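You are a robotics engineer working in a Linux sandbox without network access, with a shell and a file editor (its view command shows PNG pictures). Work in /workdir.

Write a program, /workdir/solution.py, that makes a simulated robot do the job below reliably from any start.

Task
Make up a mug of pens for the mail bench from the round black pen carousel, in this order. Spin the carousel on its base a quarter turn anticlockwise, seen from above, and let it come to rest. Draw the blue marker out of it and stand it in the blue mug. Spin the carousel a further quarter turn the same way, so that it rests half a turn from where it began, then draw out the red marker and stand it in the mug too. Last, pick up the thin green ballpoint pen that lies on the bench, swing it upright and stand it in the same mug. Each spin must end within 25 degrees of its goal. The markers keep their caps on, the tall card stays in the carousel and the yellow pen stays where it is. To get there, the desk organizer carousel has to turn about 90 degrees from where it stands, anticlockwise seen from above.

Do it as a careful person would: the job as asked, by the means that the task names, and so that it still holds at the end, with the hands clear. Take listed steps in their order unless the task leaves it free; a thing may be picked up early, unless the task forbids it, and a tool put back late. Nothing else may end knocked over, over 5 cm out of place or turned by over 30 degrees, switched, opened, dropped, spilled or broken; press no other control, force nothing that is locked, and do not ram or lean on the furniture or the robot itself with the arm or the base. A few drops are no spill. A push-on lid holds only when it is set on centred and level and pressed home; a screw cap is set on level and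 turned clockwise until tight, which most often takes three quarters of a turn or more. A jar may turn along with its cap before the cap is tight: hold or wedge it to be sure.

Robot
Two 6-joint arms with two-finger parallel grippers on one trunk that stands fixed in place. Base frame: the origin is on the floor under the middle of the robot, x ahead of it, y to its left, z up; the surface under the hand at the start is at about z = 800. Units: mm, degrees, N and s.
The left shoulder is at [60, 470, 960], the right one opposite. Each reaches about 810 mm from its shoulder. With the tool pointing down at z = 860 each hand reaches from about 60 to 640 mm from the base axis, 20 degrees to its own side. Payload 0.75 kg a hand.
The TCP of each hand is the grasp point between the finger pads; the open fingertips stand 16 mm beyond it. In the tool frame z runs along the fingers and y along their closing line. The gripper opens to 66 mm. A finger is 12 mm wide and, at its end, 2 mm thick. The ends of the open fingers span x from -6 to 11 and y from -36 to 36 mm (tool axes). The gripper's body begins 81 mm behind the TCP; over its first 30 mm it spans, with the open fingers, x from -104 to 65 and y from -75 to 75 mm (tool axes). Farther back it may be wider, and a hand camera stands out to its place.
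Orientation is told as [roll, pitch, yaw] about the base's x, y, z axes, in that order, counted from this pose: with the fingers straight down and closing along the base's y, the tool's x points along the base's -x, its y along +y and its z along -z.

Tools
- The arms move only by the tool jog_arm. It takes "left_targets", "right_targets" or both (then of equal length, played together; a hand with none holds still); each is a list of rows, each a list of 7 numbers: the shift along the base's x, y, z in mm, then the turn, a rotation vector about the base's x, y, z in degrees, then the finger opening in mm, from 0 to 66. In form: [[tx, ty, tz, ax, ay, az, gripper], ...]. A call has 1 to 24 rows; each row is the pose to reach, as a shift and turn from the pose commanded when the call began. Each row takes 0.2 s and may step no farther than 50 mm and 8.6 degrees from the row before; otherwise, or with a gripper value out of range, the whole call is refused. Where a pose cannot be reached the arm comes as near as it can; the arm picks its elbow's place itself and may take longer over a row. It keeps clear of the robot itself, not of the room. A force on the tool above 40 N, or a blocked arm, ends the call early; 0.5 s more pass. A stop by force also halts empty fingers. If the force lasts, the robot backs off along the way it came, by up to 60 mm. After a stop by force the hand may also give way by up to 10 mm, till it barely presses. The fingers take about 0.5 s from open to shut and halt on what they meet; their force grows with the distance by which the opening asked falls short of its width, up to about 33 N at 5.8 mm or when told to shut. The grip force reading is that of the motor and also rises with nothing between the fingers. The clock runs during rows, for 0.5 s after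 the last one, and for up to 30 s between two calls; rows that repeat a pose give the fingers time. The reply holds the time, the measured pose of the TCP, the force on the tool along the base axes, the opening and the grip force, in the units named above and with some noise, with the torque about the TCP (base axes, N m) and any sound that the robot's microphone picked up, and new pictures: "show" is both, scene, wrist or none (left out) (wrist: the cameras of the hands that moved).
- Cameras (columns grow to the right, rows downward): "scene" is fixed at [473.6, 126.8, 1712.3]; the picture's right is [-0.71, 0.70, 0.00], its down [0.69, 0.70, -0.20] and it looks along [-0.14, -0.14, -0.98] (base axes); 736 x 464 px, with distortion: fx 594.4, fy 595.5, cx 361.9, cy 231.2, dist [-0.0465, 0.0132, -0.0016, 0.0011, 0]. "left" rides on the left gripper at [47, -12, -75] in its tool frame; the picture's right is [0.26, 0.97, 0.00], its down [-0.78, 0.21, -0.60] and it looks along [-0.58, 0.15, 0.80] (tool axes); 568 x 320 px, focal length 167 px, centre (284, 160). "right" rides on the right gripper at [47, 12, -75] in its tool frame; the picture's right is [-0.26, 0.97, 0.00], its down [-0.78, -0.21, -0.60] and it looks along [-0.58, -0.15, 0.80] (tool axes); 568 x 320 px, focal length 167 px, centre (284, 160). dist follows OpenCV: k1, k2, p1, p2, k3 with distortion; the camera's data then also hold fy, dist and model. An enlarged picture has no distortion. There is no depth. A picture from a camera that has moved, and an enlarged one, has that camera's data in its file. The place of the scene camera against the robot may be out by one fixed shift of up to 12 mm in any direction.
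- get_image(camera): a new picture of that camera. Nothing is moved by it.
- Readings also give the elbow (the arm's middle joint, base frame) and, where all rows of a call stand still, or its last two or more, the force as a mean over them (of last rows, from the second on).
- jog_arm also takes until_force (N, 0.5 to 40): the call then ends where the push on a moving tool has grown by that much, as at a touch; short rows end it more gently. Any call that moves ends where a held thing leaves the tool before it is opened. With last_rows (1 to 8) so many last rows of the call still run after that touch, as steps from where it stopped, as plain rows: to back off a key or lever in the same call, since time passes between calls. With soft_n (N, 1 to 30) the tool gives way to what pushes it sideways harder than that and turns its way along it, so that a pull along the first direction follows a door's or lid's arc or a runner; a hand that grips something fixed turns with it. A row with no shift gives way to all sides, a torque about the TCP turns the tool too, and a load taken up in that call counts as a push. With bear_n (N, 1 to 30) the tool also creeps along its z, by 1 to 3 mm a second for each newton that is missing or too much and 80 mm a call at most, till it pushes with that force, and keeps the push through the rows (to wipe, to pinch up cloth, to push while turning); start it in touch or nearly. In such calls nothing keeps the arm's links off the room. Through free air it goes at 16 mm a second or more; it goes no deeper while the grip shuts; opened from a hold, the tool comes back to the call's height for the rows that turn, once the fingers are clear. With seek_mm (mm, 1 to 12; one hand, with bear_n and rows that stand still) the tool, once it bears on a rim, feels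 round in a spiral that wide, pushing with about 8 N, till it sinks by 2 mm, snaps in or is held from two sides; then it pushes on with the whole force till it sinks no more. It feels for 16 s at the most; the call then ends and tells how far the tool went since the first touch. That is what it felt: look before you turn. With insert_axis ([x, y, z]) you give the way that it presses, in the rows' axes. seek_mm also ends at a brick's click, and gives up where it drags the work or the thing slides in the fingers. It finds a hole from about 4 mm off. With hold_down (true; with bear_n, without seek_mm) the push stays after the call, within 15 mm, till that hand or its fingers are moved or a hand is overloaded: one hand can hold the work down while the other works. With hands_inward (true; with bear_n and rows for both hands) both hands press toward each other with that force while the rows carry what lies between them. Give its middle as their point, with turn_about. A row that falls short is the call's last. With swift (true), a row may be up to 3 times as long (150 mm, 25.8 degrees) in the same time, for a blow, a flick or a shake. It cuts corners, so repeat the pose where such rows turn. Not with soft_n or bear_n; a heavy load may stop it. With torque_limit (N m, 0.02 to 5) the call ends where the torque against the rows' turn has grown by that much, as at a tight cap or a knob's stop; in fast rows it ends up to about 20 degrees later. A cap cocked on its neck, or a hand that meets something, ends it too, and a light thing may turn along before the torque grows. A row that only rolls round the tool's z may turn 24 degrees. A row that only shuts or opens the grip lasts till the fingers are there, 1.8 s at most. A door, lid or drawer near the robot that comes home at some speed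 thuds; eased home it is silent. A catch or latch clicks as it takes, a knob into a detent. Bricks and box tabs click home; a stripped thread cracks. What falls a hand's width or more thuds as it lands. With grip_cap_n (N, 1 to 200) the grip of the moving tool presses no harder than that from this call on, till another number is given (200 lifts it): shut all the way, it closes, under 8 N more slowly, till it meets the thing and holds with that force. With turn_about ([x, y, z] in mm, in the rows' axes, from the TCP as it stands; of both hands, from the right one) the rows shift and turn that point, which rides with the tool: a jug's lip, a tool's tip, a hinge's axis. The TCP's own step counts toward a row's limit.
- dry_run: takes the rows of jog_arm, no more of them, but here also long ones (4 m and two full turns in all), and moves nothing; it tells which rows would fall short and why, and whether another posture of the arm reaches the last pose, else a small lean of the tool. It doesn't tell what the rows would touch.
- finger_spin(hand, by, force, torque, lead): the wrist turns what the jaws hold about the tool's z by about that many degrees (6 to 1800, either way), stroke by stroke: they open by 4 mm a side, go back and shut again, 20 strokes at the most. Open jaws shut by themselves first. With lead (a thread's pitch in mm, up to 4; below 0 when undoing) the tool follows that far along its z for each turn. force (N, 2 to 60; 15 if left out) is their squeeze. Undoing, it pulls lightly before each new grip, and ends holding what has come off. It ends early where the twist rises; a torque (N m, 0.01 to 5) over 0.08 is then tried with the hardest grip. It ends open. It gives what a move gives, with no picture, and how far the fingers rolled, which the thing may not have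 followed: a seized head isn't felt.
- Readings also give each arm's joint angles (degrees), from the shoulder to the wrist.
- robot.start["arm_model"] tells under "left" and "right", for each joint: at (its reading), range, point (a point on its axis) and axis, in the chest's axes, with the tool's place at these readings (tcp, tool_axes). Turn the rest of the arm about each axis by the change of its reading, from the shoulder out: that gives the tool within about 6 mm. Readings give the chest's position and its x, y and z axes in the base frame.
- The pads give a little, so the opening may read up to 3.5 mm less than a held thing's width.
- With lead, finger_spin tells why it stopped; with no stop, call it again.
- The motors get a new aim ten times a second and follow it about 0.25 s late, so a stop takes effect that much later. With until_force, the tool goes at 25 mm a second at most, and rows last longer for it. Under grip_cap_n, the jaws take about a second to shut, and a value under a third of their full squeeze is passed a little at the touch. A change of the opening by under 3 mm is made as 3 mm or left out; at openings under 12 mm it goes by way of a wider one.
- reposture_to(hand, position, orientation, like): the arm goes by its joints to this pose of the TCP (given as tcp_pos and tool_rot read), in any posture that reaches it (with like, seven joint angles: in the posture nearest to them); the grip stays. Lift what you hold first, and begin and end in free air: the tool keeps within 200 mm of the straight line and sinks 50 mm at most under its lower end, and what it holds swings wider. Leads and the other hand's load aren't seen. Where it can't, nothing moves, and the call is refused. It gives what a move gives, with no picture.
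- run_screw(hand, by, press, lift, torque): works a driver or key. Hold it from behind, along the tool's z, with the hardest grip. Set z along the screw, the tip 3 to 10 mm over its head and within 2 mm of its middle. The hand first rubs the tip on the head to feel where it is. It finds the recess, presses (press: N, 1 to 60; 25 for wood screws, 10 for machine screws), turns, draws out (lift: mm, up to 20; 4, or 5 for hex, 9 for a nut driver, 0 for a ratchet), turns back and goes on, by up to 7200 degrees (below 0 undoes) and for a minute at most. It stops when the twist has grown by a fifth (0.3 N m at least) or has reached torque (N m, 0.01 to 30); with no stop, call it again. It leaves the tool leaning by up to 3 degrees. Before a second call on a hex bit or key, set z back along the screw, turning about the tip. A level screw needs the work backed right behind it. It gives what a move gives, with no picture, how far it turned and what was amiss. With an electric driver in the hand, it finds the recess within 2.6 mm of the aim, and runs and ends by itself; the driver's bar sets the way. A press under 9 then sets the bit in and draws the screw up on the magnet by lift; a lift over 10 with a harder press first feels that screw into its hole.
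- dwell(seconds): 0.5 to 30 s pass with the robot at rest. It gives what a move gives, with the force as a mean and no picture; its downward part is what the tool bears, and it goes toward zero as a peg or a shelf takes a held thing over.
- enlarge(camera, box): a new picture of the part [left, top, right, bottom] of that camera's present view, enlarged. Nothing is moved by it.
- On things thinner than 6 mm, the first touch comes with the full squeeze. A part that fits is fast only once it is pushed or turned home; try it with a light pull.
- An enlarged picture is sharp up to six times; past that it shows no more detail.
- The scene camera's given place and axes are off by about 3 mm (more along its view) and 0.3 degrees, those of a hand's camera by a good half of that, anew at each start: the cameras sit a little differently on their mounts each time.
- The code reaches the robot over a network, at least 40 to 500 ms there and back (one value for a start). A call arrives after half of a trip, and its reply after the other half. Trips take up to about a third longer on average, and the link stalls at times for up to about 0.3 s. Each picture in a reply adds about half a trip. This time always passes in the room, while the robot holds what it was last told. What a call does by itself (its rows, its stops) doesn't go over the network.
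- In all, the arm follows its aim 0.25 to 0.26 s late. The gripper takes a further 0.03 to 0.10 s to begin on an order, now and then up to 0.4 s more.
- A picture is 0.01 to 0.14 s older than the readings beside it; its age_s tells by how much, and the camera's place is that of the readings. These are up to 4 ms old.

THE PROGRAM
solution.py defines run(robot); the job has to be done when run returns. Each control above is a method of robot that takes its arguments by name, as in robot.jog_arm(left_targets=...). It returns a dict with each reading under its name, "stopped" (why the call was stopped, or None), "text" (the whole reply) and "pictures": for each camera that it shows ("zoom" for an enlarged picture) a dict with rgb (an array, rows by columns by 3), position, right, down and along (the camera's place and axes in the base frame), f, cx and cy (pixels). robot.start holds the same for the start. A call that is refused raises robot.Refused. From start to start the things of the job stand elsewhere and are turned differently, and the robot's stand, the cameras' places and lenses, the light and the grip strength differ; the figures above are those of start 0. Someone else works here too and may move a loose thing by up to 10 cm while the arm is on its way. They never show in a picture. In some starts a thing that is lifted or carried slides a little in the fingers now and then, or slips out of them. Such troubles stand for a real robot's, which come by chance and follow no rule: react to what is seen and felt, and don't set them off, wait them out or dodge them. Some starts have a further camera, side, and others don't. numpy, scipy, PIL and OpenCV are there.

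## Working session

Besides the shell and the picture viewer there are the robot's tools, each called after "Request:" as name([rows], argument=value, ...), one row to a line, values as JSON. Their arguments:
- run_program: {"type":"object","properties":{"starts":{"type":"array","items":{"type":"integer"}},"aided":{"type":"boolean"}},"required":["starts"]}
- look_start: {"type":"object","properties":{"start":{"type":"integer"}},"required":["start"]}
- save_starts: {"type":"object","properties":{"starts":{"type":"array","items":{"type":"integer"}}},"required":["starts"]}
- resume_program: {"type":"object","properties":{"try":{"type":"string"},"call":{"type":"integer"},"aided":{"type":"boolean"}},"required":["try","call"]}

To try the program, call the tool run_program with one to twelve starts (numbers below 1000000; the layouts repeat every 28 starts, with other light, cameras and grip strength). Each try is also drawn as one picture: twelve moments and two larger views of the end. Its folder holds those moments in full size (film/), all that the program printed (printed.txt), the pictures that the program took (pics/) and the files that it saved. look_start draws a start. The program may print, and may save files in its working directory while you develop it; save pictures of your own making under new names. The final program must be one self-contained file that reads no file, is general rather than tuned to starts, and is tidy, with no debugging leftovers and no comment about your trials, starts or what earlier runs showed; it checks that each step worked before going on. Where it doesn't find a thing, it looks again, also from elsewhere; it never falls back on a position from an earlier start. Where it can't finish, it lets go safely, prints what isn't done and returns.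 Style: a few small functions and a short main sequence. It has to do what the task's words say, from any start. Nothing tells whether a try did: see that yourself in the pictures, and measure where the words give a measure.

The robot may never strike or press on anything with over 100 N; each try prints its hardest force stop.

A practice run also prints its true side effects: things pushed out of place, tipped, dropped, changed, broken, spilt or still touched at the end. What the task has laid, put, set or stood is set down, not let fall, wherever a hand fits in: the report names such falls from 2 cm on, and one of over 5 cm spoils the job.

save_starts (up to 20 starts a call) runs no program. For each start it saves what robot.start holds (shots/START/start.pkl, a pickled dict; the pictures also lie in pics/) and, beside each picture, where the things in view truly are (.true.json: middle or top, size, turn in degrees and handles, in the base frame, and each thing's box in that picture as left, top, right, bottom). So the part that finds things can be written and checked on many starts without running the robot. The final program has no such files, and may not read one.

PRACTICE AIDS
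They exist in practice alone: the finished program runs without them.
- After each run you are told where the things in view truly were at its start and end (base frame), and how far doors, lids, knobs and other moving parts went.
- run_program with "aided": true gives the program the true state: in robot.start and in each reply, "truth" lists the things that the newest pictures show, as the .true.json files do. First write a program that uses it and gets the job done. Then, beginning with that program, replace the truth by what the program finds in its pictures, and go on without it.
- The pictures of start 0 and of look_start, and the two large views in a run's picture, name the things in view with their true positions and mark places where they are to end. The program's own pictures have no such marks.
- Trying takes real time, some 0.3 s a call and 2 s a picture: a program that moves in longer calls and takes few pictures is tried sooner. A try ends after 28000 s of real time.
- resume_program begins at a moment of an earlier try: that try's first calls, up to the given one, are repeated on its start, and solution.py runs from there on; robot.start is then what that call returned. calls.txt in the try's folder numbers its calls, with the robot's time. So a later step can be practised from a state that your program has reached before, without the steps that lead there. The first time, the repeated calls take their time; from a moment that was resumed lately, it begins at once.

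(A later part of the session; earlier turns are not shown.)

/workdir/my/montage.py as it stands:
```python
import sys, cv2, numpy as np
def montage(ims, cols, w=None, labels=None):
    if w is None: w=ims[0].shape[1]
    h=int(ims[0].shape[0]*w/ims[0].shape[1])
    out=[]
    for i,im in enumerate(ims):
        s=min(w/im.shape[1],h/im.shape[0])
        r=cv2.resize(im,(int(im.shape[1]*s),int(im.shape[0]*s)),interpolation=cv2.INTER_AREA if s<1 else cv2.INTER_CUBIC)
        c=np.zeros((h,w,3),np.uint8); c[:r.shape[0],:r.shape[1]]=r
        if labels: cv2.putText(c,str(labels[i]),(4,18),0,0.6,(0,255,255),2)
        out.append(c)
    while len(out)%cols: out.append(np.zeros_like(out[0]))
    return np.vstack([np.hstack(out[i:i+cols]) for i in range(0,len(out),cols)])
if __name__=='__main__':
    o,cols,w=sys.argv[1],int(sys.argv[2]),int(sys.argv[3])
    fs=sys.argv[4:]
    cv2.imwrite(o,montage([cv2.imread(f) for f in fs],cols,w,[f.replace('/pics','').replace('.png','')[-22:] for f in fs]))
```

```bash
cd /workdir && cat my/core_b.py
```

```text
# ---------------------------------------------------------------- the robot

def tool_axes(azimuth, tilt):
    """The tool's axes when its fingers are tilted from straight down toward an azimuth."""
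    return Rotation.from_euler("ZY", [azimuth, -tilt], degrees=True).as_matrix() @ DOWN


class Hand:
    """One arm. Moves start from the measured pose, so that the sag of the joints does not add up."""

    def __init__(self, robot, readings, side):
        self.robot, self.readings, self.side, self.gap = robot, readings, side, OPEN

    def pose(self):
        axes = Rotation.from_euler("xyz", self.readings[self.side + "_tool_rot"], degrees=True).as_matrix() @ DOWN
        return np.array(self.readings[self.side + "_tcp_pos"], float), axes

    def angles(self, axes):
        """Yaw, pitch and roll, the yaw taken the way round that the wrist can go."""
        ahead = azimuth_of(np.array([380.0, 100.0, 0.0]) - SHOULDERS[self.side])
        yaw, pitch, roll = Rotation.from_matrix(axes @ DOWN).as_euler("ZYX", degrees=True)
        return np.array([wrap(yaw - ahead) + ahead, pitch, roll])

    def jog(self, rows, **options):
        rows = [[float(value) for value in (*row, self.gap)] for row in rows]
        self.readings.update(self.robot.jog_arm(**{self.side + "_targets": rows}, show="none", **options))
        if self.readings["stopped"]:
            raise Setback(f"the {self.side} arm stopped: {self.readings['stopped']}")

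    def move(self, place, axes, step=40):
        """Go along a straight line, by at most step a row."""
        start, start_axes = self.pose()
        shift, first = place - start, self.angles(start_axes)
        swing = self.angles(axes) - first
        count = int(np.ceil(max(np.linalg.norm(shift) / step, np.abs(swing).sum() / 8, 1)))
        shares = np.linspace(0, 1, count + 1)[:, None]
        for part in (shares[i:i + 24] for i in range(0, count, 23)):
            turns = Rotation.from_euler("ZYX", first + part * swing, degrees=True)
            rows = np.c_[(part - part[0]) * shift, (turns * turns[0].inv()).as_rotvec(degrees=True)]
            self.jog([*rows[1:], rows[-1]])

    def settle(self, place, axes, step=40, within=2.5):
        """Move, and make up for what the soft joints fall short."""
        for _ in range(4):
            self.move(place, axes, step)
            reached, reached_axes = self.pose()
            miss = max(np.linalg.norm(reached - place), 100 * Rotation.from_matrix(reached_axes @ axes.T).magnitude())
            if miss < within:
                return
        if miss > within + 15:
            raise Setback(f"the {self.side} hand cannot get to {np.round(place)}")

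    def shift(self, by, step=40):
        place, axes = self.pose()
        self.move(place + by, axes, step)

    def set_gap(self, gap):
        self.gap = gap
        self.jog(np.zeros((5, 6)))

    def holds(self, shape):
        return self.gap == 0 and -5 < self.readings[self.side + "_finger_gap"] - 2 * shape.radius < 5

    def park(self):
        place, azimuth, tilt = PARKED[self.side]
        self.settle(np.array(place, float), tool_axes(azimuth, tilt), within=20)


class Camera:
    """A camera that stands fixed, or rides on a hand."""

    def __init__(self, robot, name, hand=None):
        self.robot, self.name = robot, name
        self.mount = hand.pose if hand else lambda: (np.zeros(3), np.eye(3))
        place, axes = self.mount()
        self.lens = View(robot.start["pictures"][name]).corrected(axes.T, -place @ axes)

    def look(self, rods=(), margin=40):
        """A new view: of these rods and a margin round them, or else of everything."""
        low, high = np.zeros(2), self.lens.size
        if rods:
            place, axes = self.mount()
            points = [rod.point(s) + (margin + rod.shape.radius) * way
                      for rod in rods for s in (0, rod.shape.length) for way in (*np.eye(3), *-np.eye(3))]
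            pixels = self.lens.pixels((np.array(points) - place) @ axes)
            low, high = np.clip(pixels.min(0), 0, high - 60), np.clip(pixels.max(0), 60, high)
        box = [int(value) for value in (*low, *high)]
        return View(self.robot.enlarge(camera=self.name, box=box)["pictures"]["zoom"])


class Job:
    """The robot, and what it knows of the bench."""

    def __init__(self, robot):
        readings = dict(robot.start)
        self.left, self.right = Hand(robot, readings, "left"), Hand(robot, readings, "right")
        self.left_eye, self.right_eye = Camera(robot, "left", self.left), Camera(robot, "right", self.right)
        self.fixed_eyes = [Camera(robot, name) for name in ("scene", "side") if name in robot.start["pictures"]]
        self.pivot = self.angle = self.carousel_eye = self.mug = None
        self.in_carousel = [BLUE, RED]
        self.in_mug = {}    # by name: the rod as last seen
        self.held = None    # the rod in the left hand, in the tool's frame
        self.taken_at = None


# ---------------------------------------------------------------- planning

def hand_points(gap):
    """Points on the fingers, the gripper's body and what stands out from it, in the tool's frame."""
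    fingers = [(x, side * (gap / 2 + y), FINGERTIP - back) for back in range(0, 81, 10) for side in (-1, 1)
               for y in (0, min(42, 2 + 0.6 * back)) for x in (-6 - 0.12 * back, 11 + 0.1 * back)]
    wide = max(55, gap / 2 + 42)
    boxes = [((-30, -wide, -125), (35, wide, -72)), ((-104, -22, -130), (-55, 22, -81)),
             ((30, -25, -105), (65, 25, -72)), ((-32, -32, -230), (32, 32, -130))]
    grid = np.stack(np.meshgrid((0, 0.5, 1), (0, 0.25, 0.5, 0.75, 1), (0, 0.5, 1)), -1).reshape(-1, 3)
    return np.vstack([fingers] + [low + grid * np.subtract(high, low) for low, high in boxes])


def distance_to_box(points, middle, half):
    beyond = np.abs(points - middle) - half
    return np.linalg.norm(np.maximum(beyond, 0), axis=-1) + np.minimum(beyond.max(-1), 0)


def distance_to_drum(points, middle, radius, top):
    return np.maximum(np.linalg.norm((points - middle)[..., :2], axis=-1) - radius, points[..., 2] - top)


def distance_to_rod(points, rod):
    along = np.clip(dot(points - rod.foot, rod.up), rod.shape.radius, rod.shape.length - rod.shape.radius)
    return np.linalg.norm(points - rod.foot - along[..., None] * rod.up, axis=-1) - rod.shape.radius


def distances(job, points):
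    """For each thing on the bench, how far these points are from it."""
    local = (points - job.pivot) @ turn(job.angle)
    for cup in (CARD_CUP, *CUPS.values()):
        yield distance_to_box(local, (cup.x, cup.y, BENCH), (CUP_HALF - 10, CUP_HALF - 10, cup.rim - BENCH - 10)) - 10
    slopes = local @ np.array([[0.55, 0.95], [0, 0], [0.84, 0.31]]) - (890, 384)
    yield np.maximum(distance_to_box(local, (65, 0, BENCH), (70, 27, 246)), slopes.max(-1))  # the fin
    yield distance_to_box(local, (-13, 0, BENCH), (11, 35, 372))  # the card
    yield distance_to_drum(points, job.pivot, BASE.radius, PLATE)
    yield distance_to_drum(points, job.mug.foot, MUG.radius, BENCH + MUG.length)
    yield distance_to_drum(points, job.mug.foot, MUG.radius + 30, BENCH + 80).clip(0) + 5  # wherever the handle is
    for rod in job.in_mug.values():
        yield distance_to_rod(points, rod)


def lack(value, wanted):
    return np.maximum(wanted - value, 0) ** 2


def strain(side, place, axes):
    """The cost of poses that stretch the arm out, straighten its wrist or wind it up."""
    to_wrist = place - 200 * axes[..., 2] - SHOULDERS[side]
    reach, way = np.linalg.norm(to_wrist, axis=-1, keepdims=True), unit(to_wrist)
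    forearm = unit(to_wrist / 2 - np.sqrt(np.maximum(303 ** 2 - reach ** 2 / 4, 0)) * unit(UP - way[..., 2:] * way))
    bend = np.degrees(np.arccos(np.clip(dot(forearm, axes[..., 2]), -1, 1)))
    wound = np.abs(wrap(azimuth_of(axes[..., 1]) - 90 - azimuth_of(way)))
    return lack(570, reach[..., 0]) + lack(bend, 22) + lack(145, wound)


def hand_cost(job, place, axes, gap, shifts, passing=()):
    """The cost of left-hand poses: strain at each of the shifts, and nearness to things there and in passing."""
    points = place[:, None] + hand_points(gap) @ axes.transpose(0, 2, 1)
    points = np.hstack([points + np.broadcast_to(shift, place.shape)[:, None] for shift in (*shifts, *passing)])
    return (sum(lack(distance.min(1), 22) for distance in distances(job, points))
            + np.max([strain("left", place + shift, axes) for shift in shifts], 0))


def pose_holding(held, rod, facing):
    """The tool's pose that makes the held rod coincide with this one, the fingers coming in along facing."""
    def frame(up, towards):
        front = unit(towards - dot(towards, up)[..., None] * up)
        return np.stack([front, np.cross(up, front), up + 0 * front], -1)

    axes = frame(rod.up, facing) @ frame(held.up, UP).swapaxes(-1, -2)
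    return rod.foot - (axes @ held.foot[..., None])[..., 0], axes


def grip_on(shape, angle, below_top, beyond_tcp=0.0):
    """A rod in the tool's frame, pinched below its top, with this angle between the fingers and its lower part."""
    up = -np.stack([np.sin(np.radians(angle)), 0 * angle, np.cos(np.radians(angle))], -1)
    return Rod(shape, np.multiply.outer(beyond_tcp, UP) - (shape.length - below_top) * up, up)


def plan_draw(job, rod, rim):
    """The grip and the fingers' way in for drawing a marker out of a cup."""
    azimuth, angle = np.stack(np.meshgrid(np.arange(-110.0, 31, 5), np.arange(50.0, 76, 5))).reshape(2, -1)
    below_top = np.clip(rod.point(0)[2] - rim - 21, 9, 20)
    place, axes = pose_holding(grip_on(rod.shape, angle, below_top), rod, level(azimuth))
    cost = hand_cost(job, place, axes, 46, (0, -70 * axes[..., 2], (rim + 35 - PLATE) * UP))
    best = np.argmin(cost + 0.5 * (angle - 60) ** 2)
    return grip_on(rod.shape, angle[best], below_top), level(azimuth[best])


def plan_pick(job, rod):
    """The grip for picking a pen off the bench near one end: its top, unless the other end is much freer."""
    angle = np.arange(62.0, 100, 3)
    beyond_tcp = (FINGERTIP + 1 - rod.shape.radius) / np.sin(np.radians(angle))
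    plans = []
    for end, extra in ((rod, 0), (rod.end_for_end(), 150)):
        place, axes = pose_holding(grip_on(end.shape, angle, 26, beyond_tcp), end, -UP)
        back = -70 * axes[..., 2]
        cost = hand_cost(job, place, axes, 36, (0, back), (back + 80 * UP, back + 160 * UP)) + 0.5 * (angle - 65) ** 2
        best = cost.argmin()
        plans.append((cost[best] + extra, end, grip_on(end.shape, angle[best], 26, beyond_tcp[best])))
    return min(plans, key=lambda plan: plan[0])[1:]


def way_into_mug(mug, rod):
    """The stations of a rod's foot: over the mug's mouth, inside it, over its spot, and on the floor."""
    entry = (rod.foot + mug.foot) / 2 * (1, 1, 0) + (BENCH + MUG.length) * UP
    return entry + 25 * UP, entry - 12 * UP, rod.foot + 55 * UP, rod.foot


def plan_stand(job):
    """Where the held rod is to stand in the mug, and the fingers' way in.

    A marker slides to a steep lean once it is let go, so it is set down leaning away from the hand and the carousel.
    """
    shape, mug = job.held.shape, job.mug

    def unpack(p):
        foot = mug.foot * (1, 1, 0) + np.c_[p[:, :2], np.full(len(p), MUG_FLOOR + 5)]
        return Rod(shape, foot, unit(np.c_[p[:, 2:4], np.full(len(p), 100)])), level(p[:, 4])

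    def score(p):
        rods, facing = unpack(p)
        over, *stations = way_into_mug(mug, rods)
        cost = hand_cost(job, *pose_holding(job.held, rods, facing), 32, (0, over - rods.foot))
        line = rods.up[:, None] * np.linspace(0, shape.length, 21)[:, None]
        for other in job.in_mug.values():
            gaps = [distance_to_rod(foot[:, None] + line, other).min(1) for foot in stations]
            cost += 4 * lack(np.min(gaps, 0) - shape.radius, 9)
        for height, bore in ((0, MUG_FLOOR_RADIUS), (MUG.length - 10, MUG_BORE)):
            off_middle = (rods.foot + rods.up * height / rods.up[:, 2:] - mug.foot)[:, :2]
            cost += 4 * lack(bore - shape.radius - np.linalg.norm(off_middle, axis=1), 9)
        if shape.length > 2 * (MUG.length - 7):
            lean = rods.up * (1, 1, 0)
            cost += 0.3 * lack(100 * dot(lean, facing), 28) + 0.1 * lack(30, abs(wrap(azimuth_of(lean) - p[:, 4])))
            cost += lack(distance_to_drum(mug.foot + 85 * unit(lean), job.pivot, 150, PLATE), 35)
        return -cost - 0.02 * (p[:, 4] - 0) ** 2

    best, _ = evolve(score, RNG.uniform((-22, -22, -40, -40, -80), (22, 22, 40, 40, 40), (600, 5)), rounds=14, keep=25)
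    rods, facing = unpack(best[None])
    return Rod(shape, rods.foot[0], rods.up[0]), facing[0]


# ---------------------------------------------------------------- finding things

def eyes(job):
    """The fixed cameras, unless the left hand is at work under them, then the right hand's from several places."""
    if not job.held:
        yield from job.fixed_eyes
    for y, azimuth in ((-60, 60), (-200, 40), (40, 45), (-60, 20)):
        job.right.settle(np.array([230, y, 1080.0]), tool_axes(azimuth, 25), within=20)
        yield job.right_eye


def find(job, name, guesses_in, needed):
    """Search the bench with one camera after another. Returns the thing, and the camera and view that show it."""
    for eye in eyes(job):
        view = eye.look()
        rough, _ = fit([view], guesses_in(view))
        view = eye.look([rough])
        # A hand's camera is poorly aimed, so the distance that the bench gives for a thing is open to doubt.
        rod, score = fit([view], guesses_about(rough, 8, (eye is job.right_eye) * 0.1 * (rough.foot - view.eye)))
        if score > needed:
            return rod._replace(foot=np.r_[rod.foot[:2], rough.foot[2]]), eye, view
    raise Setback(f"the {name} is not to be seen")


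def see_angle(job, angles):
    view = job.carousel_eye.look([Rod(BASE._replace(length=330), job.pivot + BENCH * UP, UP)], margin=0)
    return carousel_angle(view, job.pivot, job.in_carousel, angles)[0]


def find_carousel(job):
    base, job.carousel_eye, _ = find(job, BASE.name, lambda _: guesses_standing(BASE, (380, -250), (720, 200)), 0.3)
    job.pivot = base.foot * (1, 1, 0)
    job.angle = see_angle(job, np.arange(-90.0, 270.0))


def find_mug(job):
    """Find the mug; what stands in it goes along."""
    mug, _, _ = find(job, MUG.name, lambda _: guesses_standing(MUG, (230, -50), (640, 520)), 0.25)
    job.in_mug = {name: rod.moved(np.eye(3), mug.foot - job.mug.foot) for name, rod in job.in_mug.items()}
    job.mug = mug


def find_on_bench(job, shape):
    """Find a lying pen, and tell its ends apart."""
    rod, eye, view = find(job, shape.name, lambda view: guesses_lying(shape, view, (200, -200), (620, 480)), 0.33)
    if eye is job.right_eye:
        return rod
    other_way = Rod(rod.shape, rod.point(shape.bands[-1].end - shape.length), -rod.up)
    return max((fit([view], guesses_about(way, 3)) for way in (rod, other_way)), key=lambda found: found[1])[0]


def view_of_mug(job, post, rods=()):
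    """A view of the mug and these rods from one of the right hand's two posts, aligned by how the mug appears."""
    mug = job.mug
    place, tilt = [((job.pivot[0] - 280, mug.foot[1] - 260, 1030), 40),
                   ((130, min(mug.foot[1] - 130, 180), 970), 55)][post]
    place = np.array(place, float)
    if np.linalg.norm(job.right.pose()[0] - place) > 20:
        job.right.settle(place, tool_axes(azimuth_of(mug.foot - place) + 10, tilt), within=20)
    view = job.right_eye.look([mug, *rods], margin=30)
    seen, score = fit([view], guesses_near(mug._replace(shape=MUG_WALL), 20, 3))
    if score < 0.45 or np.linalg.norm(seen.point(0) - mug.point(0)) > 65:
        raise Setback("the mug is not where it was")
    rays = [unit(rod.point(0) - view.eye) for rod in (mug, seen)]
    axes = Rotation.align_vectors([rays[0], UP], [rays[1], seen.up], [100, 1])[0].as_matrix()
    return view.corrected(axes, mug.point(0) - axes @ seen.point(0))


def views_of_mug(job, rods):
    """Views from both posts, which together give depth. The hand ends at the one that is farther from the mug's side."""
    return [view_of_mug(job, post, rods) for post in (1, 0)]


def look_into_mug(job, shapes):
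    """Note which of these pens stand in the mug, and how."""
    views = views_of_mug(job, [Rod(MUG._replace(length=190, radius=50), job.mug.foot, UP)])
    floor, rim = job.mug.foot * (1, 1, 0) + MUG_FLOOR * UP, BENCH + MUG.length
    job.in_mug = {}
    for shape in shapes:
        rod, score = fit(views, guesses_leaning(upper_part(shape, 0, shape.length - 95), floor, rim, MUG_BORE - shape.radius))
        at_rim = rod.foot + rod.up * (rim - rod.foot[2]) / rod.up[2]
        if score > 0.25 and np.linalg.norm((at_rim - floor)[:2]) < MUG.radius:
            job.in_mug[shape.name] = rod._replace(shape=shape)


# ---------------------------------------------------------------- the steps

def push_pose(job, angle, clear=0):
    """The pose in which the right hand's shut fingers touch the back of the card's cup at this carousel angle."""
    azimuth = 10 + 0.3 * angle
    wedge = 2 + 27 * np.tan(np.radians(np.clip(azimuth - angle + 31, 0, 50)))
    tip = job.pivot + turn(angle) @ (CARD_CUP.x - 6, CUP_HALF + wedge + clear, CARD_CUP.rim - 32)
    for tilt in range(45, 81, 2):
        axes = tool_axes(azimuth, tilt)
        if np.linalg.norm(tip - (200 + FINGERTIP) * axes[:, 2] - SHOULDERS["right"]) < 565:
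            break
    return tip - FINGERTIP * axes[:, 2], axes


def push_round(job, start, goal):
    """Push the carousel slowly round to the goal, see near the end how much is left, and draw the hand out."""
    def sweep(first, last):
        for angle in np.linspace(first, last, int(abs(last - first) / 15) + 2)[1:]:
            job.right.move(*push_pose(job, angle), step=5)

    job.right.set_gap(0)
    place, axes = push_pose(job, start, clear=25)
    job.right.settle(place - 90 * unit(axes[:, 2] * (1, 1, 0)), axes, within=8)
    try:
        job.right.settle(place, axes, step=15, within=8)
        job.right.move(*push_pose(job, start), step=5)
        nearly = max(goal - 20, start)
        sweep(start, nearly)
        sweep(nearly, nearly + goal - see_angle(job, nearly + np.arange(-20.0, 21.0)))
    finally:
        job.right.shift(-90 * unit(job.right.pose()[1][:, 2] * (1, 1, 0)) + 20 * UP, step=15)
        job.right.park()
        job.right.set_gap(OPEN)


def spin(job, goal):
    """Turn the carousel anticlockwise to the goal angle."""
    for _ in range(5):
        try:
            if job.angle > goal + 22:
                break
            if job.angle > goal - 14:
                return
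            push_round(job, job.angle, goal)
        except Setback as setback:
            print(f"Spinning: {setback}.")
        find_carousel(job)
    raise GiveUp("the carousel does not rest at its angle")


def aim(job, guesses, needed):
    """A rod as the left hand's camera sees it, which leaves out the errors of the arm."""
    rod = Rod(guesses.shape, guesses.foot.mean(0), unit(guesses.up.mean(0)))
    seen, score = fit([job.left_eye.look([rod])], guesses)
    if score < needed:
        raise Setback(f"the {rod.shape.name} is not where it was")
    return seen


def grasp(job, held):
    job.left.set_gap(0)
    if not job.left.holds(held.shape):
        job.left.set_gap(40)
        job.left.shift(-60 * job.left.pose()[1][:, 2], step=15)
        raise Setback(f"the fingers missed the {held.shape.name}")
    job.held, job.taken_at = held, job.left.pose()


def draw_marker(job, rod, rim):
    """Pinch a marker's cap and lift the marker straight out of its cup."""
    held, facing = plan_draw(job, rod, rim)
    place, axes = pose_holding(held, rod, facing)
    back = -70 * axes[:, 2]
    job.left.set_gap(46)
    job.left.settle(place + back + 90 * UP, axes, within=10)
    for offset, doubt in ((back, 15), (back / 3 + 4 * UP, 5)):
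        place, axes = pose_holding(held, rod, facing)
        job.left.settle(place + offset, axes, step=20)
        rod = aim(job, guesses_near(rod, doubt, 2), 0.18)
    job.left.settle(*pose_holding(held, rod, facing), step=8)
    grasp(job, held)
    place, axes = job.left.pose()
    job.left.settle(place + (rim + 35 - PLATE) * UP, axes, step=15, within=8)


def pick_pen(job, rod):
    """Pinch a pen that lies on the bench near one end, and lift it."""
    rod, held = plan_pick(job, rod)
    place, axes = pose_holding(held, rod, -UP)
    back = -70 * axes[:, 2]
    job.left.set_gap(36)
    job.left.move((place + back) * (1, 1, 0) + 1090 * UP, axes)
    for offset, doubt in ((back, 15), (back / 3, 4)):
        place, axes = pose_holding(held, rod, -UP)
        job.left.settle(place + offset, axes, step=15)
        rod = aim(job, guesses_about(rod, doubt), 0.35)
    place, axes = pose_holding(held, rod, -UP)
    job.left.settle(place + back / 6, axes, step=8)
    job.left.jog(np.zeros((12, 6)), bear_n=3)
    grasp(job, held._replace(shape=held.shape._replace(bands=held.shape.bands[:-1])))
    job.left.shift(back, step=10)
    job.left.shift((1090 - job.left.pose()[0][2]) * UP, step=25)


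def sight_held_rod(job, shift, tilt):
    """Measure the held rod against the mug. Returns its foot; job.held then includes the errors of the arm."""
    place, axes = job.left.pose()
    expected = job.held.moved(axes, place)
    clear_of_fingers = upper_part(expected.shape, expected.shape.length + dot(job.held.foot, job.held.up) + 12, 999)
    views = views_of_mug(job, [expected])
    seen, score = fit(views, guesses_near(expected._replace(shape=clear_of_fingers), shift, tilt, 6000))
    if score < 0.35 or not job.left.holds(seen.shape):
        raise Setback(f"the {seen.shape.name} is not to be seen over the mug")
    job.held = seen._replace(shape=expected.shape).moved(axes.T, -place @ axes)
    return seen.foot


def stand_in_mug(job):
    """Carry the held rod over the mug, line its foot up by sight, lower it to the floor and let go."""
    goal, facing = plan_stand(job)
    over, *stations = way_into_mug(job.mug, goal)

    def bring_foot_to(foot, **options):
        job.left.settle(*pose_holding(job.held, goal._replace(foot=foot), facing), **options)

    bring_foot_to(over + 110 * UP, step=25, within=10)
    view_of_mug(job, 0)
    bring_foot_to(over + 30 * UP, step=15)
    sight_held_rod(job, 14, 5)
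    for _ in range(3):
        bring_foot_to(over, step=10)
        if np.linalg.norm(sight_held_rod(job, 5, 2) - over) < 7:
            break
    else:
        raise Setback(f"the {goal.shape.name} does not line up with the mug")
    for foot in stations:
        bring_foot_to(foot, step=8, within=3)
    let_go(job)


def let_go(job):
    hand = job.left
    hand.set_gap(2 * job.held.shape.radius + 14)
    job.held = None
    hand.shift(-60 * hand.pose()[1][:, 2], step=12)


def withdraw(job):
    """Lift the left hand, with what it holds, above the things on the bench. Park the hands that are empty."""
    if job.held and not job.left.holds(job.held.shape):
        job.held = None
    place, axes = job.left.pose()
    lowest = job.held.moved(axes, place).foot[2] if job.held else place[2] - 60
    job.left.shift(max(1040 - lowest, 0) * UP, step=20)
    if not job.held:
        job.left.park()
    job.right.park()


def take(job, shape):
    """Find a pen where it is now, in its cup or on the bench, and take it."""
    if shape in job.in_carousel:
        draw_marker(job, Rod(shape, job.pivot + turn(job.angle) @ SEATS[shape], UP), CUPS[shape].rim)
        return job.in_carousel.remove(shape)
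    pick_pen(job, find_on_bench(job, shape))


def transfer(job, shape):
    """Get a pen into the mug, starting over after each setback."""
    for _ in range(3):
        try:
            find_mug(job)
            if not job.held:
                take(job, shape)
            shapes = [rod.shape for rod in job.in_mug.values()] + [job.held.shape]
            stand_in_mug(job)
            job.left.shift(120 * UP)
            job.left.park()
            look_into_mug(job, shapes)
        except Setback as setback:
            print(f"Moving the {shape.name}: {setback}.")
        withdraw(job)
        if shape.name in job.in_mug:
            return
    raise GiveUp(f"the {shape.name} is not in the mug")


def run(robot):
    job = Job(robot)
    withdraw(job)
    find_carousel(job)
    start = job.angle
    spin(job, start + 90)
    transfer(job, BLUE)
    find_carousel(job)
    spin(job, start + 180)
    transfer(job, RED)
    transfer(job, GREEN)
```

```bash
cd /workdir && cat my/dev.py && cat my/pr.sh && cat my/ov.py && ls && ls my
```

```text
# ================= development wrapper =================
import pickle as _pickle, traceback as _tb, sys as _sys
np.set_printoptions(precision=1, suppress=True, linewidth=200)
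_SUM = []; _LOG = []; _S = {'truth': {}, 'n': 0, 'calls': 0}
def _true_rods(truth):
    out = []
    pens = [t for t in truth if t['name'] == 'marker pen']; caps = [t for t in truth if t['name'] == 'marker cap']
    for c in caps:
        for p in pens:
            v = np.array(c['centre']) - p['centre']
            if abs(np.linalg.norm(v) - 87) < 2 and abs(wrap(c['yaw'] - p['yaw'])) < 6:
                u = unit(v); out.append(('marker', np.array(p['centre']) - 88 * u, u))
    for t in truth:
        if t['name'] == 'mug' and 'top' in t: out.append(('mug', np.array(t['top']) - 7 * UP, UP))
        if t['name'] == 'desk organizer': out.append(('carousel', np.array(t['centre']) - 10 * UP, UP))
        if t['name'] == 'ballpoint pen': out.append(('pen', np.array(t['centre']), np.array([t['yaw'], t['tilt'], t['foot_top_z'][0]])))
    return out
class _Robot:
    def __init__(s, r): s._r = r; s.start = r.start; s.Refused = r.Refused; _S['truth'] = r.start.get('truth', [])
    def __getattr__(s, name):
        def call(**kw):
            rep = getattr(s._r, name)(**kw); _S['calls'] += 1
            if 'truth' in rep: _S['truth'] = rep['truth']
            if 'time_s' in rep: _S['state'] = {k: v for k, v in rep.items() if k not in ('pictures', 'truth')}
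            if name == 'enlarge':
                p = dict(rep['pictures']['zoom']); p['rgb'] = cv2.imencode('.png', p['rgb'])[1]
                _LOG.append(dict(kind='pic', call=_S['calls'], cam=kw['camera'], pic=p, truth=_S['truth'], state=_S.get('state'))); _S['cam'] = kw['camera']
            if name == 'jog_arm':
                side = 'left' if 'left_targets' in kw else 'right'
                _LOG.append(dict(kind='jog', call=_S['calls'], side=side, state=_S['state'], truth=_S['truth']))
                f = np.linalg.norm(rep[side + '_force'])
                if rep['stopped'] or f > 30 or 'ound' in rep['text'] or 'bear_n' in kw: print(f"  [{_S['calls']}] jog {side} f={f:.0f} stopped={rep['stopped']}", [l for l in rep['text'].split('\n') if not l.startswith(('left_', 'right_', 'chest', 'time_s'))])
            return rep
        return call
_fit = fit
_vi = View.__init__
def _vinit(s, p): _vi(s, p); s.call = _S['calls']
View.__init__ = _vinit
def fit(views, guesses, *a, **k):
    rod, score = _fit(views, guesses, *a, **k)
    kind = rod.shape.name.split()[-1]; mid = rod.point(rod.shape.length / 2)
    c = [t for t in _true_rods(_S['truth']) if t[0] == kind]; msg = ''
    if c and kind == 'pen':
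        t = min(c, key=lambda t: np.linalg.norm(t[1] - mid)); d = level(t[2][0]) * np.cos(np.radians(t[2][1])); zz = np.sin(np.radians(t[2][1])) * UP
        u = max([d + zz, d - zz, -d + zz, -d - zz], key=lambda u: u @ rod.up)
        msg = f"| mid err {mid - t[1]} foot err {rod.foot - t[1] + 70 * u} true yaw,tilt,z {t[2]} az {azimuth_of(rod.up):.0f}"
    elif c:
        t = min(c, key=lambda t: np.linalg.norm(t[1] + t[2] * rod.shape.length / 2 - mid))
        msg = f"| foot err {rod.foot - t[1]} top err {rod.point(0) - t[1] - rod.shape.length * t[2]}"
    who = _sys._getframe(1).f_code.co_name
    print(f"  [{_S['calls']}] {who:13s} {_S.get('cam'):5s} {rod.shape.name:11s} s={score:.2f} foot {rod.foot} up% {100 * rod.up} {msg}")
    _LOG.append(dict(kind='fit', call=_S['calls'], who=who, shape=(rod.shape.name, rod.shape.length, rod.shape.radius, [tuple(b) for b in rod.shape.bands], rod.shape.taper), foot=rod.foot, up=rod.up, score=score,
                     cams=[(v.eye, v.axes) for v in views], pics=[v.call for v in views], mean=(guesses.foot.mean(0), unit(guesses.up.mean(0)))))
    return rod, score
def _show(tag):
    print(f"  [{_S['calls']}] t={_S.get('state', {}).get('time_s')} {tag}", *[f"\n        {t[0]} {t[1]} {100 * t[2] if t[0] != 'pen' else t[2]}" for t in _true_rods(_S['truth']) if t[0] != 'carousel' and t[1][1] > -60 and tag.startswith(('>let_go', '<let_go', '<grasp', '<transfer'))])
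def _wrap(name):
    f = globals()[name]
    def g(*a, **k):
        _show('>' + name)
        r = f(*a, **k)
        if name.startswith('plan'): print('      ', [(x.foot, 100 * x.up) if isinstance(x, Rod) else round(float(azimuth_of(x))) for x in r])
        if name == 'grasp': print('       gap', _S['state']['left_finger_gap'], 'tcp', _S['state']['left_tcp_pos'], 'J', _S['state']['left_joint angles'])
        if name in ('let_go', 'grasp', 'transfer'): _show('<' + name)
        return r
    globals()[name] = g
for _n in ('spin', 'push_round', 'transfer', 'draw_marker', 'pick_pen', 'grasp', 'stand_in_mug', 'let_go', 'plan_draw', 'plan_pick', 'plan_stand', 'look_into_mug'): _wrap(_n)
_ca = carousel_angle
def carousel_angle(*a):
    r = _ca(*a); print(f"  [{_S['calls']}] angle {r[0]:.0f} s={r[1]:.2f} true", [t['now'] for t in _S['truth'] if 'now' in t and 'carousel' in t['name']]); return r
_run = run
def run(robot):
    try: _run(_Robot(robot))
    except Exception: print(_tb.format_exc())
    print('\n'.join(_SUM + [' ' * 200] * 8))
    _pickle.dump(_LOG, open('log.pkl', 'wb'))
#!/bin/bash
grep -v "genexpr\|^ *$\|scene carousel" /workdir/runs/$1*/printed.txt | cut -c1-${2:-200}
import sys,pickle; sys.path.insert(0,'/workdir/my')
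from sol import *
from montage import montage
def load(run):
    import glob
    L=pickle.load(open(glob.glob(f'/workdir/runs/{run}*/log.pkl')[0],'rb'))
    for e in L:
        if e['kind']=='pic': e['pic']['rgb']=cv2.imdecode(e['pic']['rgb'],1)
    return L
def shape_of(e): n,l,r,b,*t=e['shape']; return Shape(n,l,r,tuple(Band(*x) for x in b),*t)
def draw(im,view,rod,col):
    r=Rod(rod.shape,rod.foot[None],rod.up[None])
    for b in rod.shape.bands:
        px=view.pixels(outline(r,b,view.eye))[0]-0.5
        cv2.polylines(im,[np.round(np.clip(px,-3000,3000)*16).astype(np.int32)],True,col,1,cv2.LINE_AA,4)
if __name__=='__main__':
    L=load(sys.argv[1]); calls=[int(a) for a in sys.argv[3:]]; ims=[];labels=[]
    for e in L:
        if e['kind']=='pic' and (e['call'] in calls or not calls):
            im=e['pic']['rgb'][...,::-1].copy(); v=View(e['pic']); lab=f"{e['call']} {e['cam']}"
            for f in L:
                if f['kind']=='fit' and e['call'] in f.get('pics',[f['call']]):
                    v.eye,v.axes=f['cams'][f.get('pics',[f['call']]).index(e['call'])]; draw(im,v,Rod(shape_of(f),f['foot'],f['up']),(0,255,255)); lab+=f" {f['score']:.2f}"
            ims.append(im); labels.append(lab)
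    cols=int(sys.argv[2]); ims[0]=cv2.copyMakeBorder(ims[0],0,max(0,int(ims[0].shape[1]*0.62)-ims[0].shape[0]),0,0,0)
    cv2.imwrite('/tmp/ov.png',montage(ims,cols,1800//cols,labels))
my
pics
runs
shots
solution.py
start0
a.png
b.png
base.py
c.png
core_a.py
core_b.py
d.png
dev.py
kin.py
lib.py
mk.sh
montage.py
o1.txt
o2.txt
ov.py
p1.py
p2.py
p3.py
pr.sh
sol.py
stats.py
tab.py
test_a.py
test_b.py
test_plan.py
tri.py
```

```bash
cd /workdir && ls runs && my/pr.sh 009_start2 220
```

```text
003_start23
004_start0
004_start2
005_start0
006_start0
007_start0
008_start0
008_start2
009_start0
009_start2
  [6] angle 0 s=3.46 true [0.0]
  [6] t=6.6 >spin
  [6] t=6.6 >push_round
  [17] angle 79 s=3.34 true [78.5]
  [24] angle 92 s=3.43 true [91.5]
  [24] t=36.6 >transfer
  [25] find          scene mug         s=0.60 foot [466.3 300.7 800. ] up% [  0.   0. 100.] | foot err [8.3 0.7 0. ] top err [8.3 0.7 0. ]
  [26] find          scene mug         s=0.46 foot [465.6 299.5 800. ] up% [  0.   0. 100.] | foot err [ 7.6 -0.5  0. ] top err [ 7.6 -0.5  0. ]
  [26] t=36.6 >draw_marker
  [26] t=36.6 >plan_draw
       [(array([163.1,   0. ,  76.1]), array([-90.6,  -0. , -42.3])), -70]
  [31] aim           left  blue marker s=0.48 foot [479.7  12.2 821.7] up% [  0.7   2.4 100. ] | foot err [ -8.3 -14.8  -4.3] top err [ -6.9 -10.   -4.4]
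  [35] aim           left  blue marker s=0.42 foot [484.   12.4 823.1] up% [  0.1   1.9 100. ] | foot err [ -4.  -14.6  -2.9] top err [ -3.7 -10.9  -2.9]
  [37] t=53.0 >grasp
       gap 15.0 tcp [484.2, 15.5, 1003.8] J [38.1, 25.7, 0.0, 87.5, 81.4, 29.0, -94.3]
  [38] t=54.8 <grasp 
        marker [488.  28. 826.] [ -1.1  -1.1 100. ] 
        mug [458. 300. 800.] [  0.   0. 100.] 
        pen [379. 166. 805.] [-177.    0.  800.]
  [41] t=60.4 >stand_in_mug
  [41] t=60.4 >plan_stand
       [(array([452.5, 304.3, 812. ]), array([ 29.2, -15.1,  94.4])), 0]
  [45] view_of_mug   right mug         s=0.72 foot [468.2 294.2 776.7] up% [10.7  6.3 99.2] | foot err [ 10.2  -5.8 -23.3] top err [ 20.4   0.2 -24. ]
  [50] view_of_mug   right mug         s=0.84 foot [474.7 276.9 793.3] up% [ 7.8 -2.3 99.7] | foot err [ 16.7 -23.1  -6.7] top err [ 24.1 -25.3  -7. ]
  [53] view_of_mug   right mug         s=0.82 foot [469.9 301.8 770.3] up% [12.8  8.1 98.8] | foot err [ 11.9   1.8 -29.7] top err [ 24.1   9.6 -30.8]
  [53] sight_held_rod right blue marker s=0.67 foot [454.3 288.9 965.8] up% [ 30.2 -13.2  94.4] | foot err [ 6.6 -6.2 15.7] top err [ 5.  -7.3 16.1]
  [60] view_of_mug   right mug         s=0.82 foot [473.2 276.6 793.8] up% [ 7.5 -2.4 99.7] | foot err [ 15.2 -23.4  -6.2] top err [ 22.3 -25.7  -6.5]
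  [63] view_of_mug   right mug         s=0.82 foot [469.1 300.6 771.4] up% [13.2  7.7 98.8] | foot err [ 11.1   0.6 -28.6] top err [ 23.7   7.9 -29.7]
  [63] sight_held_rod right blue marker s=0.64 foot [459.  306.4 917.7] up% [ 27.3 -16.9  94.7] | foot err [ 7.3 -3.7 11.6] top err [ 2.2 -7.7 12.5]
  [71] t=102.6 >let_go 
        marker [431.9 308.  809.8] [ 38.7 -13.7  91.2] 
        mug [458. 300. 800.] [  0.   0. 100.] 
        pen [379. 166. 805.] [-177.    0.  800.]
  [73] t=106.4 <let_go 
        marker [432.6 307.1 811.3] [ 50.4 -16.1  84.8] 
        mug [458. 300. 800.] [  0.   0. 100.] 
        pen [379. 166. 805.] [-177.    0.  800.]
  [75] t=110.4 >look_into_mug
  [78] view_of_mug   right mug         s=0.76 foot [469.5 274.7 795. ] up% [ 5.2 -2.9 99.8] | foot err [ 11.5 -25.3  -5. ] top err [ 16.5 -28.   -5.1]
  [81] view_of_mug   right mug         s=0.74 foot [469.  298.7 772.6] up% [12.3  8.  98.9] | foot err [ 11.   -1.3 -27.4] top err [ 22.7   6.3 -28.4]
  [81] look_into_mug right blue marker s=0.60 foot [441.8 311.4 807. ] up% [ 47.2 -19.3  86. ] | foot err [ 9.1  4.2 -4.3] top err [ 2.7 -2.3 -2. ]
  [85] t=123.8 <transfer 
        marker [432.6 307.1 811.3] [ 50.4 -16.1  84.8] 
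        mug [458. 300. 800.] [  0.   0. 100.] 
        pen [379. 166. 805.] [-177.    0.  800.]
  [88] angle 92 s=2.43 true [91.5]
  [88] t=123.8 >spin
  [88] t=123.8 >push_round
  [99] angle 161 s=2.40 true [162.0]
  [108] angle 174 s=2.34 true [176.1]
  [108] t=153.4 >transfer
  [109] find          scene mug         s=0.59 foot [466.3 300.7 800. ] up% [  0.   0. 100.] | foot err [8.3 0.7 0. ] top err [8.3 0.7 0. ]
  [110] find          scene mug         s=0.46 foot [465.6 299.6 800. ] up% [  0.   0. 100.] | foot err [ 7.6 -0.4  0. ] top err [ 7.6 -0.4  0. ]
  [110] t=153.4 >draw_marker
  [110] t=153.4 >plan_draw
       [(array([184.5,   0. ,  49.4]), array([-96.6,  -0. , -25.9])), -55]
  [115] aim           left  red marker  s=0.26 foot [557.   39.9 829.3] up% [ -0.7   0.8 100. ] | foot err [ 124.3 -267.2   17.9] top err [  22.1 -233.6   48.2]
  [119] aim           left  red marker  s=0.22 foot [558.3  39.8 830.3] up% [  0.8   1.6 100. ] | foot err [ 125.7 -267.4   19. ] top err [  26.4 -232.1   49.3]
  [121] t=169.6 >grasp
       gap 13.9 tcp [559.8, 42.4, 1021.4] J [34.6, 29.3, 0.0, 84.3, 110.6, 21.4, -116.3]
  [122] t=171.4 <grasp 
        marker [432.6 307.1 811.3] [ 50.4 -16.1  84.8] 
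        mug [458. 300. 800.] [  0.   0. 100.] 
        pen [379. 166. 805.] [-177.    0.  800.]
  [125] t=177.0 >stand_in_mug
  [125] t=177.0 >plan_stand
       [(array([455., 285., 812.]), array([14. , -6.7, 98.8])), -12]
  [129] view_of_mug   right mug         s=0.68 foot [467.5 294.3 776.6] up% [10.6  6.8 99.2] | foot err [  9.5  -5.7 -23.4] top err [ 19.6   0.8 -24.2]
  [135] view_of_mug   right mug         s=0.78 foot [473.5 276.3 794.4] up% [ 6.8 -2.9 99.7] | foot err [ 15.5 -23.7  -5.6] top err [ 21.9 -26.4  -5.9]
  [137] view_of_mug   right mug         s=0.76 foot [472.7 299.6 774. ] up% [10.   5.8 99.3] | foot err [ 14.7  -0.4 -26. ] top err [ 24.2   5.  -26.6]
  [137] sight_held_rod right red marker  s=0.72 foot [456.4 288.2 962.8] up% [12.3 -6.5 99. ] | foot err [ 9.5 -1.9 14. ] top err [ 8.7 -3.3 14. ]
  [141] view_of_mug   right mug         s=0.79 foot [474.6 279.4 793.7] up% [ 7.5 -3.6 99.7] | foot err [ 16.6 -20.6  -6.3] top err [ 23.8 -23.9  -6.6]
  [144] view_of_mug   right mug         s=0.76 foot [469.  300.2 772.5] up% [12.9  6.8 98.9] | foot err [ 11.    0.2 -27.5] top err [ 23.2   6.6 -28.5]
  [144] sight_held_rod right red marker  s=0.70 foot [456.8 293.9 917.1] up% [13.2 -6.  98.9] | foot err [ 7.  -3.2 13. ] top err [ 5.8 -1.4 13.3]
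  [150] jog left f=31 stopped=None ["left joints allow a turn about the tool's z of: [300.0, -50.0]", 'head pan, tilt: [-10.4, 42.6]']
  [150] t=213.8 >let_go 
        marker [433.8 292.1 808.2] [20.7 -8.  97.5] 
        marker [433.5 309.2 811.1] [ 49.5 -17.3  85.2] 
        mug [458. 300. 800.] [  0.   0. 100.] 
        pen [379. 166. 805.] [-177.    0.  800.]
  [152] t=217.4 <let_go 
        marker [433.5 294.2 811. ] [ 43.8 -15.   88.7] 
        marker [434.8 311.1 810.6] [ 49.1 -16.   85.6] 
        mug [458. 300. 800.] [  0.   0. 100.] 
        pen [379. 166. 805.] [-177.    0.  800.]
  [154] t=221.2 >look_into_mug
  [157] view_of_mug   right mug         s=0.78 foot [470.3 274.7 794.9] up% [ 6.2 -1.7 99.8] | foot err [ 12.3 -25.3  -5.1] top err [ 18.2 -27.   -5.3]
  [160] view_of_mug   right mug         s=0.76 foot [470.4 300.2 770.3] up% [11.9  9.9 98.8] | foot err [ 12.4   0.2 -29.7] top err [ 23.7   9.7 -30.8]
  [160] look_into_mug right blue marker s=0.26 foot [437.6 315.3 807. ] up% [ 38.7 -18.1  90.4] | foot err [ 2.8  4.2 -3.6] top err [-18.1   0.    5.9]
  [160] look_into_mug right red marker  s=0.72 foot [445.4 300.  807. ] up% [ 40.9 -19.3  89.2] | foot err [11.9  5.9 -4. ] top err [ 6.1 -2.9 -2.9]
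  [164] t=235.3 <transfer 
        marker [433.5 294.2 811. ] [ 43.8 -15.   88.7] 
        marker [434.8 311.1 810.6] [ 49.1 -16.   85.6] 
        mug [458. 300. 800.] [  0.   0. 100.] 
        pen [379. 166. 805.] [-177.    0.  800.]
  [164] t=235.3 >transfer
  [165] find          scene mug         s=0.58 foot [466.  299.8 800. ] up% [  0.   0. 100.] | foot err [ 8.  -0.2  0. ] top err [ 8.  -0.2  0. ]
  [166] find          scene mug         s=0.45 foot [465.6 299.8 800. ] up% [  0.   0. 100.] | foot err [ 7.6 -0.2  0. ] top err [ 7.6 -0.2  0. ]
  [167] find          scene green pen   s=0.63 foot [315.  160.9 805. ] up% [99.9  5.3  0. ] | mid err [ 5.9 -1.3  0. ] foot err [ 5.9 -1.4  0. ] true yaw,tilt,z [-177.    0.  800.] az 3
  [168] find          scene green pen   s=0.77 foot [319.1 161.2 805. ] up% [99.8  5.8  0. ] | mid err [10.  -0.8  0. ] foot err [10.  -1.2  0. ] true yaw,tilt,z [-177.    0.  800.] az 3
  [168] t=235.3 >pick_pen
  [168] t=235.3 >plan_pick
       [(array([475.4, 170.2, 805. ]), array([-99.8,  -5.7,   0. ])), (array([103.3,   0. ,  61.4]), array([-90.6,  -0. , -42.3]))]
  [173] aim           left  green pen   s=0.75 foot [476.9 181.4 805. ] up% [-99.9  -5.3   0. ] | mid err [28.  11.7  0. ] foot err [28.  11.7  0. ] true yaw,tilt,z [-177.    0.  800.] az -177
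  [175] aim           left  green pen   s=0.72 foot [475.5 178.2 805. ] up% [-99.9  -4.7   0. ] | mid err [26.6  8.9  0. ] foot err [26.6  8.5  0. ] true yaw,tilt,z [-177.    0.  800.] az -177
  [178] jog left f=20 stopped=None ["left joints allow a turn about the tool's z of: [80.0, -260.0]", 'head pan, tilt: [-10.4, 42.6]']
  [178] t=258.2 >grasp
       gap 8.5 tcp [358.5, 173.5, 816.4] J [54.7, 21.4, 0.0, 115.9, -39.3, 34.8, -91.2]
  [179] t=260.1 <grasp 
        marker [434.8 311.1 810.6] [ 49.1 -16.   85.6] 
        mug [458. 300. 800.] [  0.   0. 100.] 
        pen [380. 168. 805.] [-177.    2.  800.]
  [181] t=265.0 >stand_in_mug
  [181] t=265.0 >plan_stand
       [(array([456.2, 319.6, 812. ]), array([  2.2,   0.8, 100. ])), -7]
  [186] view_of_mug   right mug         s=0.70 foot [467.3 293.6 776.7] up% [10.9  7.2 99.1] | foot err [  9.3  -6.4 -23.3] top err [ 19.6   0.5 -24.1]
  [190] view_of_mug   right mug         s=0.79 foot [472.7 276.7 794.2] up% [ 7.1 -2.6 99.7] | foot err [ 14.7 -23.3  -5.8] top err [ 21.5 -25.8  -6.1]
  [193] view_of_mug   right mug         s=0.79 foot [469.5 300.1 771.4] up% [12.5  8.9 98.8] | foot err [ 11.5   0.1 -28.6] top err [ 23.4   8.6 -29.7]
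  [193] sight_held_rod right green pen   s=0.74 foot [453.1 298.  962.6] up% [ 7.1  7.9 99.4] | mid err [ 7.1 -2.4 -3.8] foot err [ 3.9 -6.3 -3.4] true yaw,tilt,z [ 43.  88. 966.] az 48
  [198] view_of_mug   right mug         s=0.79 foot [471.5 275.6 793.6] up% [ 8.  -1.6 99.7] | foot err [ 13.5 -24.4  -6.4] top err [ 21.1 -25.9  -6.7]
  [201] view_of_mug   right mug         s=0.78 foot [469.7 300.4 771.2] up% [11.8  9.5 98.8] | foot err [ 11.7   0.4 -28.8] top err [ 22.9   9.4 -29.9]
  [201] sight_held_rod right green pen   s=0.84 foot [459.1 314.  913. ] up% [ 3.9 -0.6 99.9] | mid err [ 8.9 -1.4 -6.1] foot err [ 6.6 -2.1 -6. ] true yaw,tilt,z [-67.  89. 919.] az -9
  [208] view_of_mug   right mug         s=0.79 foot [473.3 276.5 793.4] up% [ 8.4 -2.1 99.6] | foot err [ 15.3 -23.5  -6.6] top err [ 23.3 -25.5  -7. ]
  [211] view_of_mug   right mug         s=0.78 foot [469.3 299.9 771. ] up% [12.2  9.1 98.8] | foot err [ 11.3  -0.1 -29. ] top err [ 22.8   8.5 -30.1]
  [211] sight_held_rod right green pen   s=0.82 foot [461.1 308.2 919.1] up% [  2.1   1.3 100. ] | mid err [ 8.6 -1.9 -6.9] foot err [ 7.1 -2.8 -6.9] true yaw,tilt,z [-103.   90.  926.] az 32
  [215] t=315.5 >let_go 
        marker [432.6 315.1 810.4] [ 49.3 -13.7  85.9] 
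        marker [429.8 299.1 811.6] [ 45.7 -13.7  87.9] 
        mug [456. 305. 800.] [  0.   0. 100.] 
        pen [449. 330. 885.] [-68.  89. 815.]
  [217] t=318.9 <let_go 
        marker [429.8 299.1 811.6] [ 45.7 -13.7  87.9] 
        marker [432.6 315.1 810.4] [ 49.3 -13.7  85.9] 
        mug [456. 305. 800.] [  0.   0. 100.] 
        pen [448. 331. 877.] [176.  91. 807.]
  [219] t=323.1 >look_into_mug
  [222] view_of_mug   right mug         s=0.77 foot [470.5 280.7 793.5] up% [ 7.3 -1.9 99.7] | foot err [ 14.5 -24.3  -6.5] top err [ 21.5 -26.   -6.8]
  [225] view_of_mug   right mug         s=0.77 foot [466.4 303.3 773.1] up% [11.7  7.9 99. ] | foot err [ 10.4  -1.7 -26.9] top err [ 21.6   5.8 -27.8]
  [225] look_into_mug right blue marker s=0.23 foot [452.8 315.1 807. ] up% [ 45.  -11.8  88.5] | foot err [20.2 -0.  -3.4] top err [11.6  3.9  1.8]
  [225] look_into_mug right red marker  s=0.71 foot [447.8 300.3 807. ] up% [ 39.4 -18.8  90. ] | foot err [18.   1.3 -4.6] top err [ 5.4 -8.9 -0.5]
  [225] look_into_mug right green pen   s=0.60 foot [469.3 337.  807. ] up% [ -9.5 -10.7  99. ] | mid err [13.6 -1.5 -0.7] foot err [20.3  6.   0. ] true yaw,tilt,z [-92.  90. 807.] az -132
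  [229] t=337.5 <transfer 
        marker [429.8 299.1 811.6] [ 45.7 -13.7  87.9] 
        marker [432.6 315.1 810.4] [ 49.3 -13.7  85.9] 
        mug [456. 305. 800.] [  0.   0. 100.] 
        pen [449. 331. 877.] [-92.  90. 807.]
```

```bash
cd /workdir && ls runs/009_start2* runs/009_start2*/film | head -60
```

```text
runs/009_start2:
calls.txt
film
film.png
log.pkl
pics
printed.txt
solution.py

runs/009_start2/film:
00_0s.png
01_18s.png
02_44s.png
03_60s.png
04_86s.png
05_104s.png
06_132s.png
07_160s.png
08_203s.png
09_240s.png
10_302s.png
11_338s.png
```

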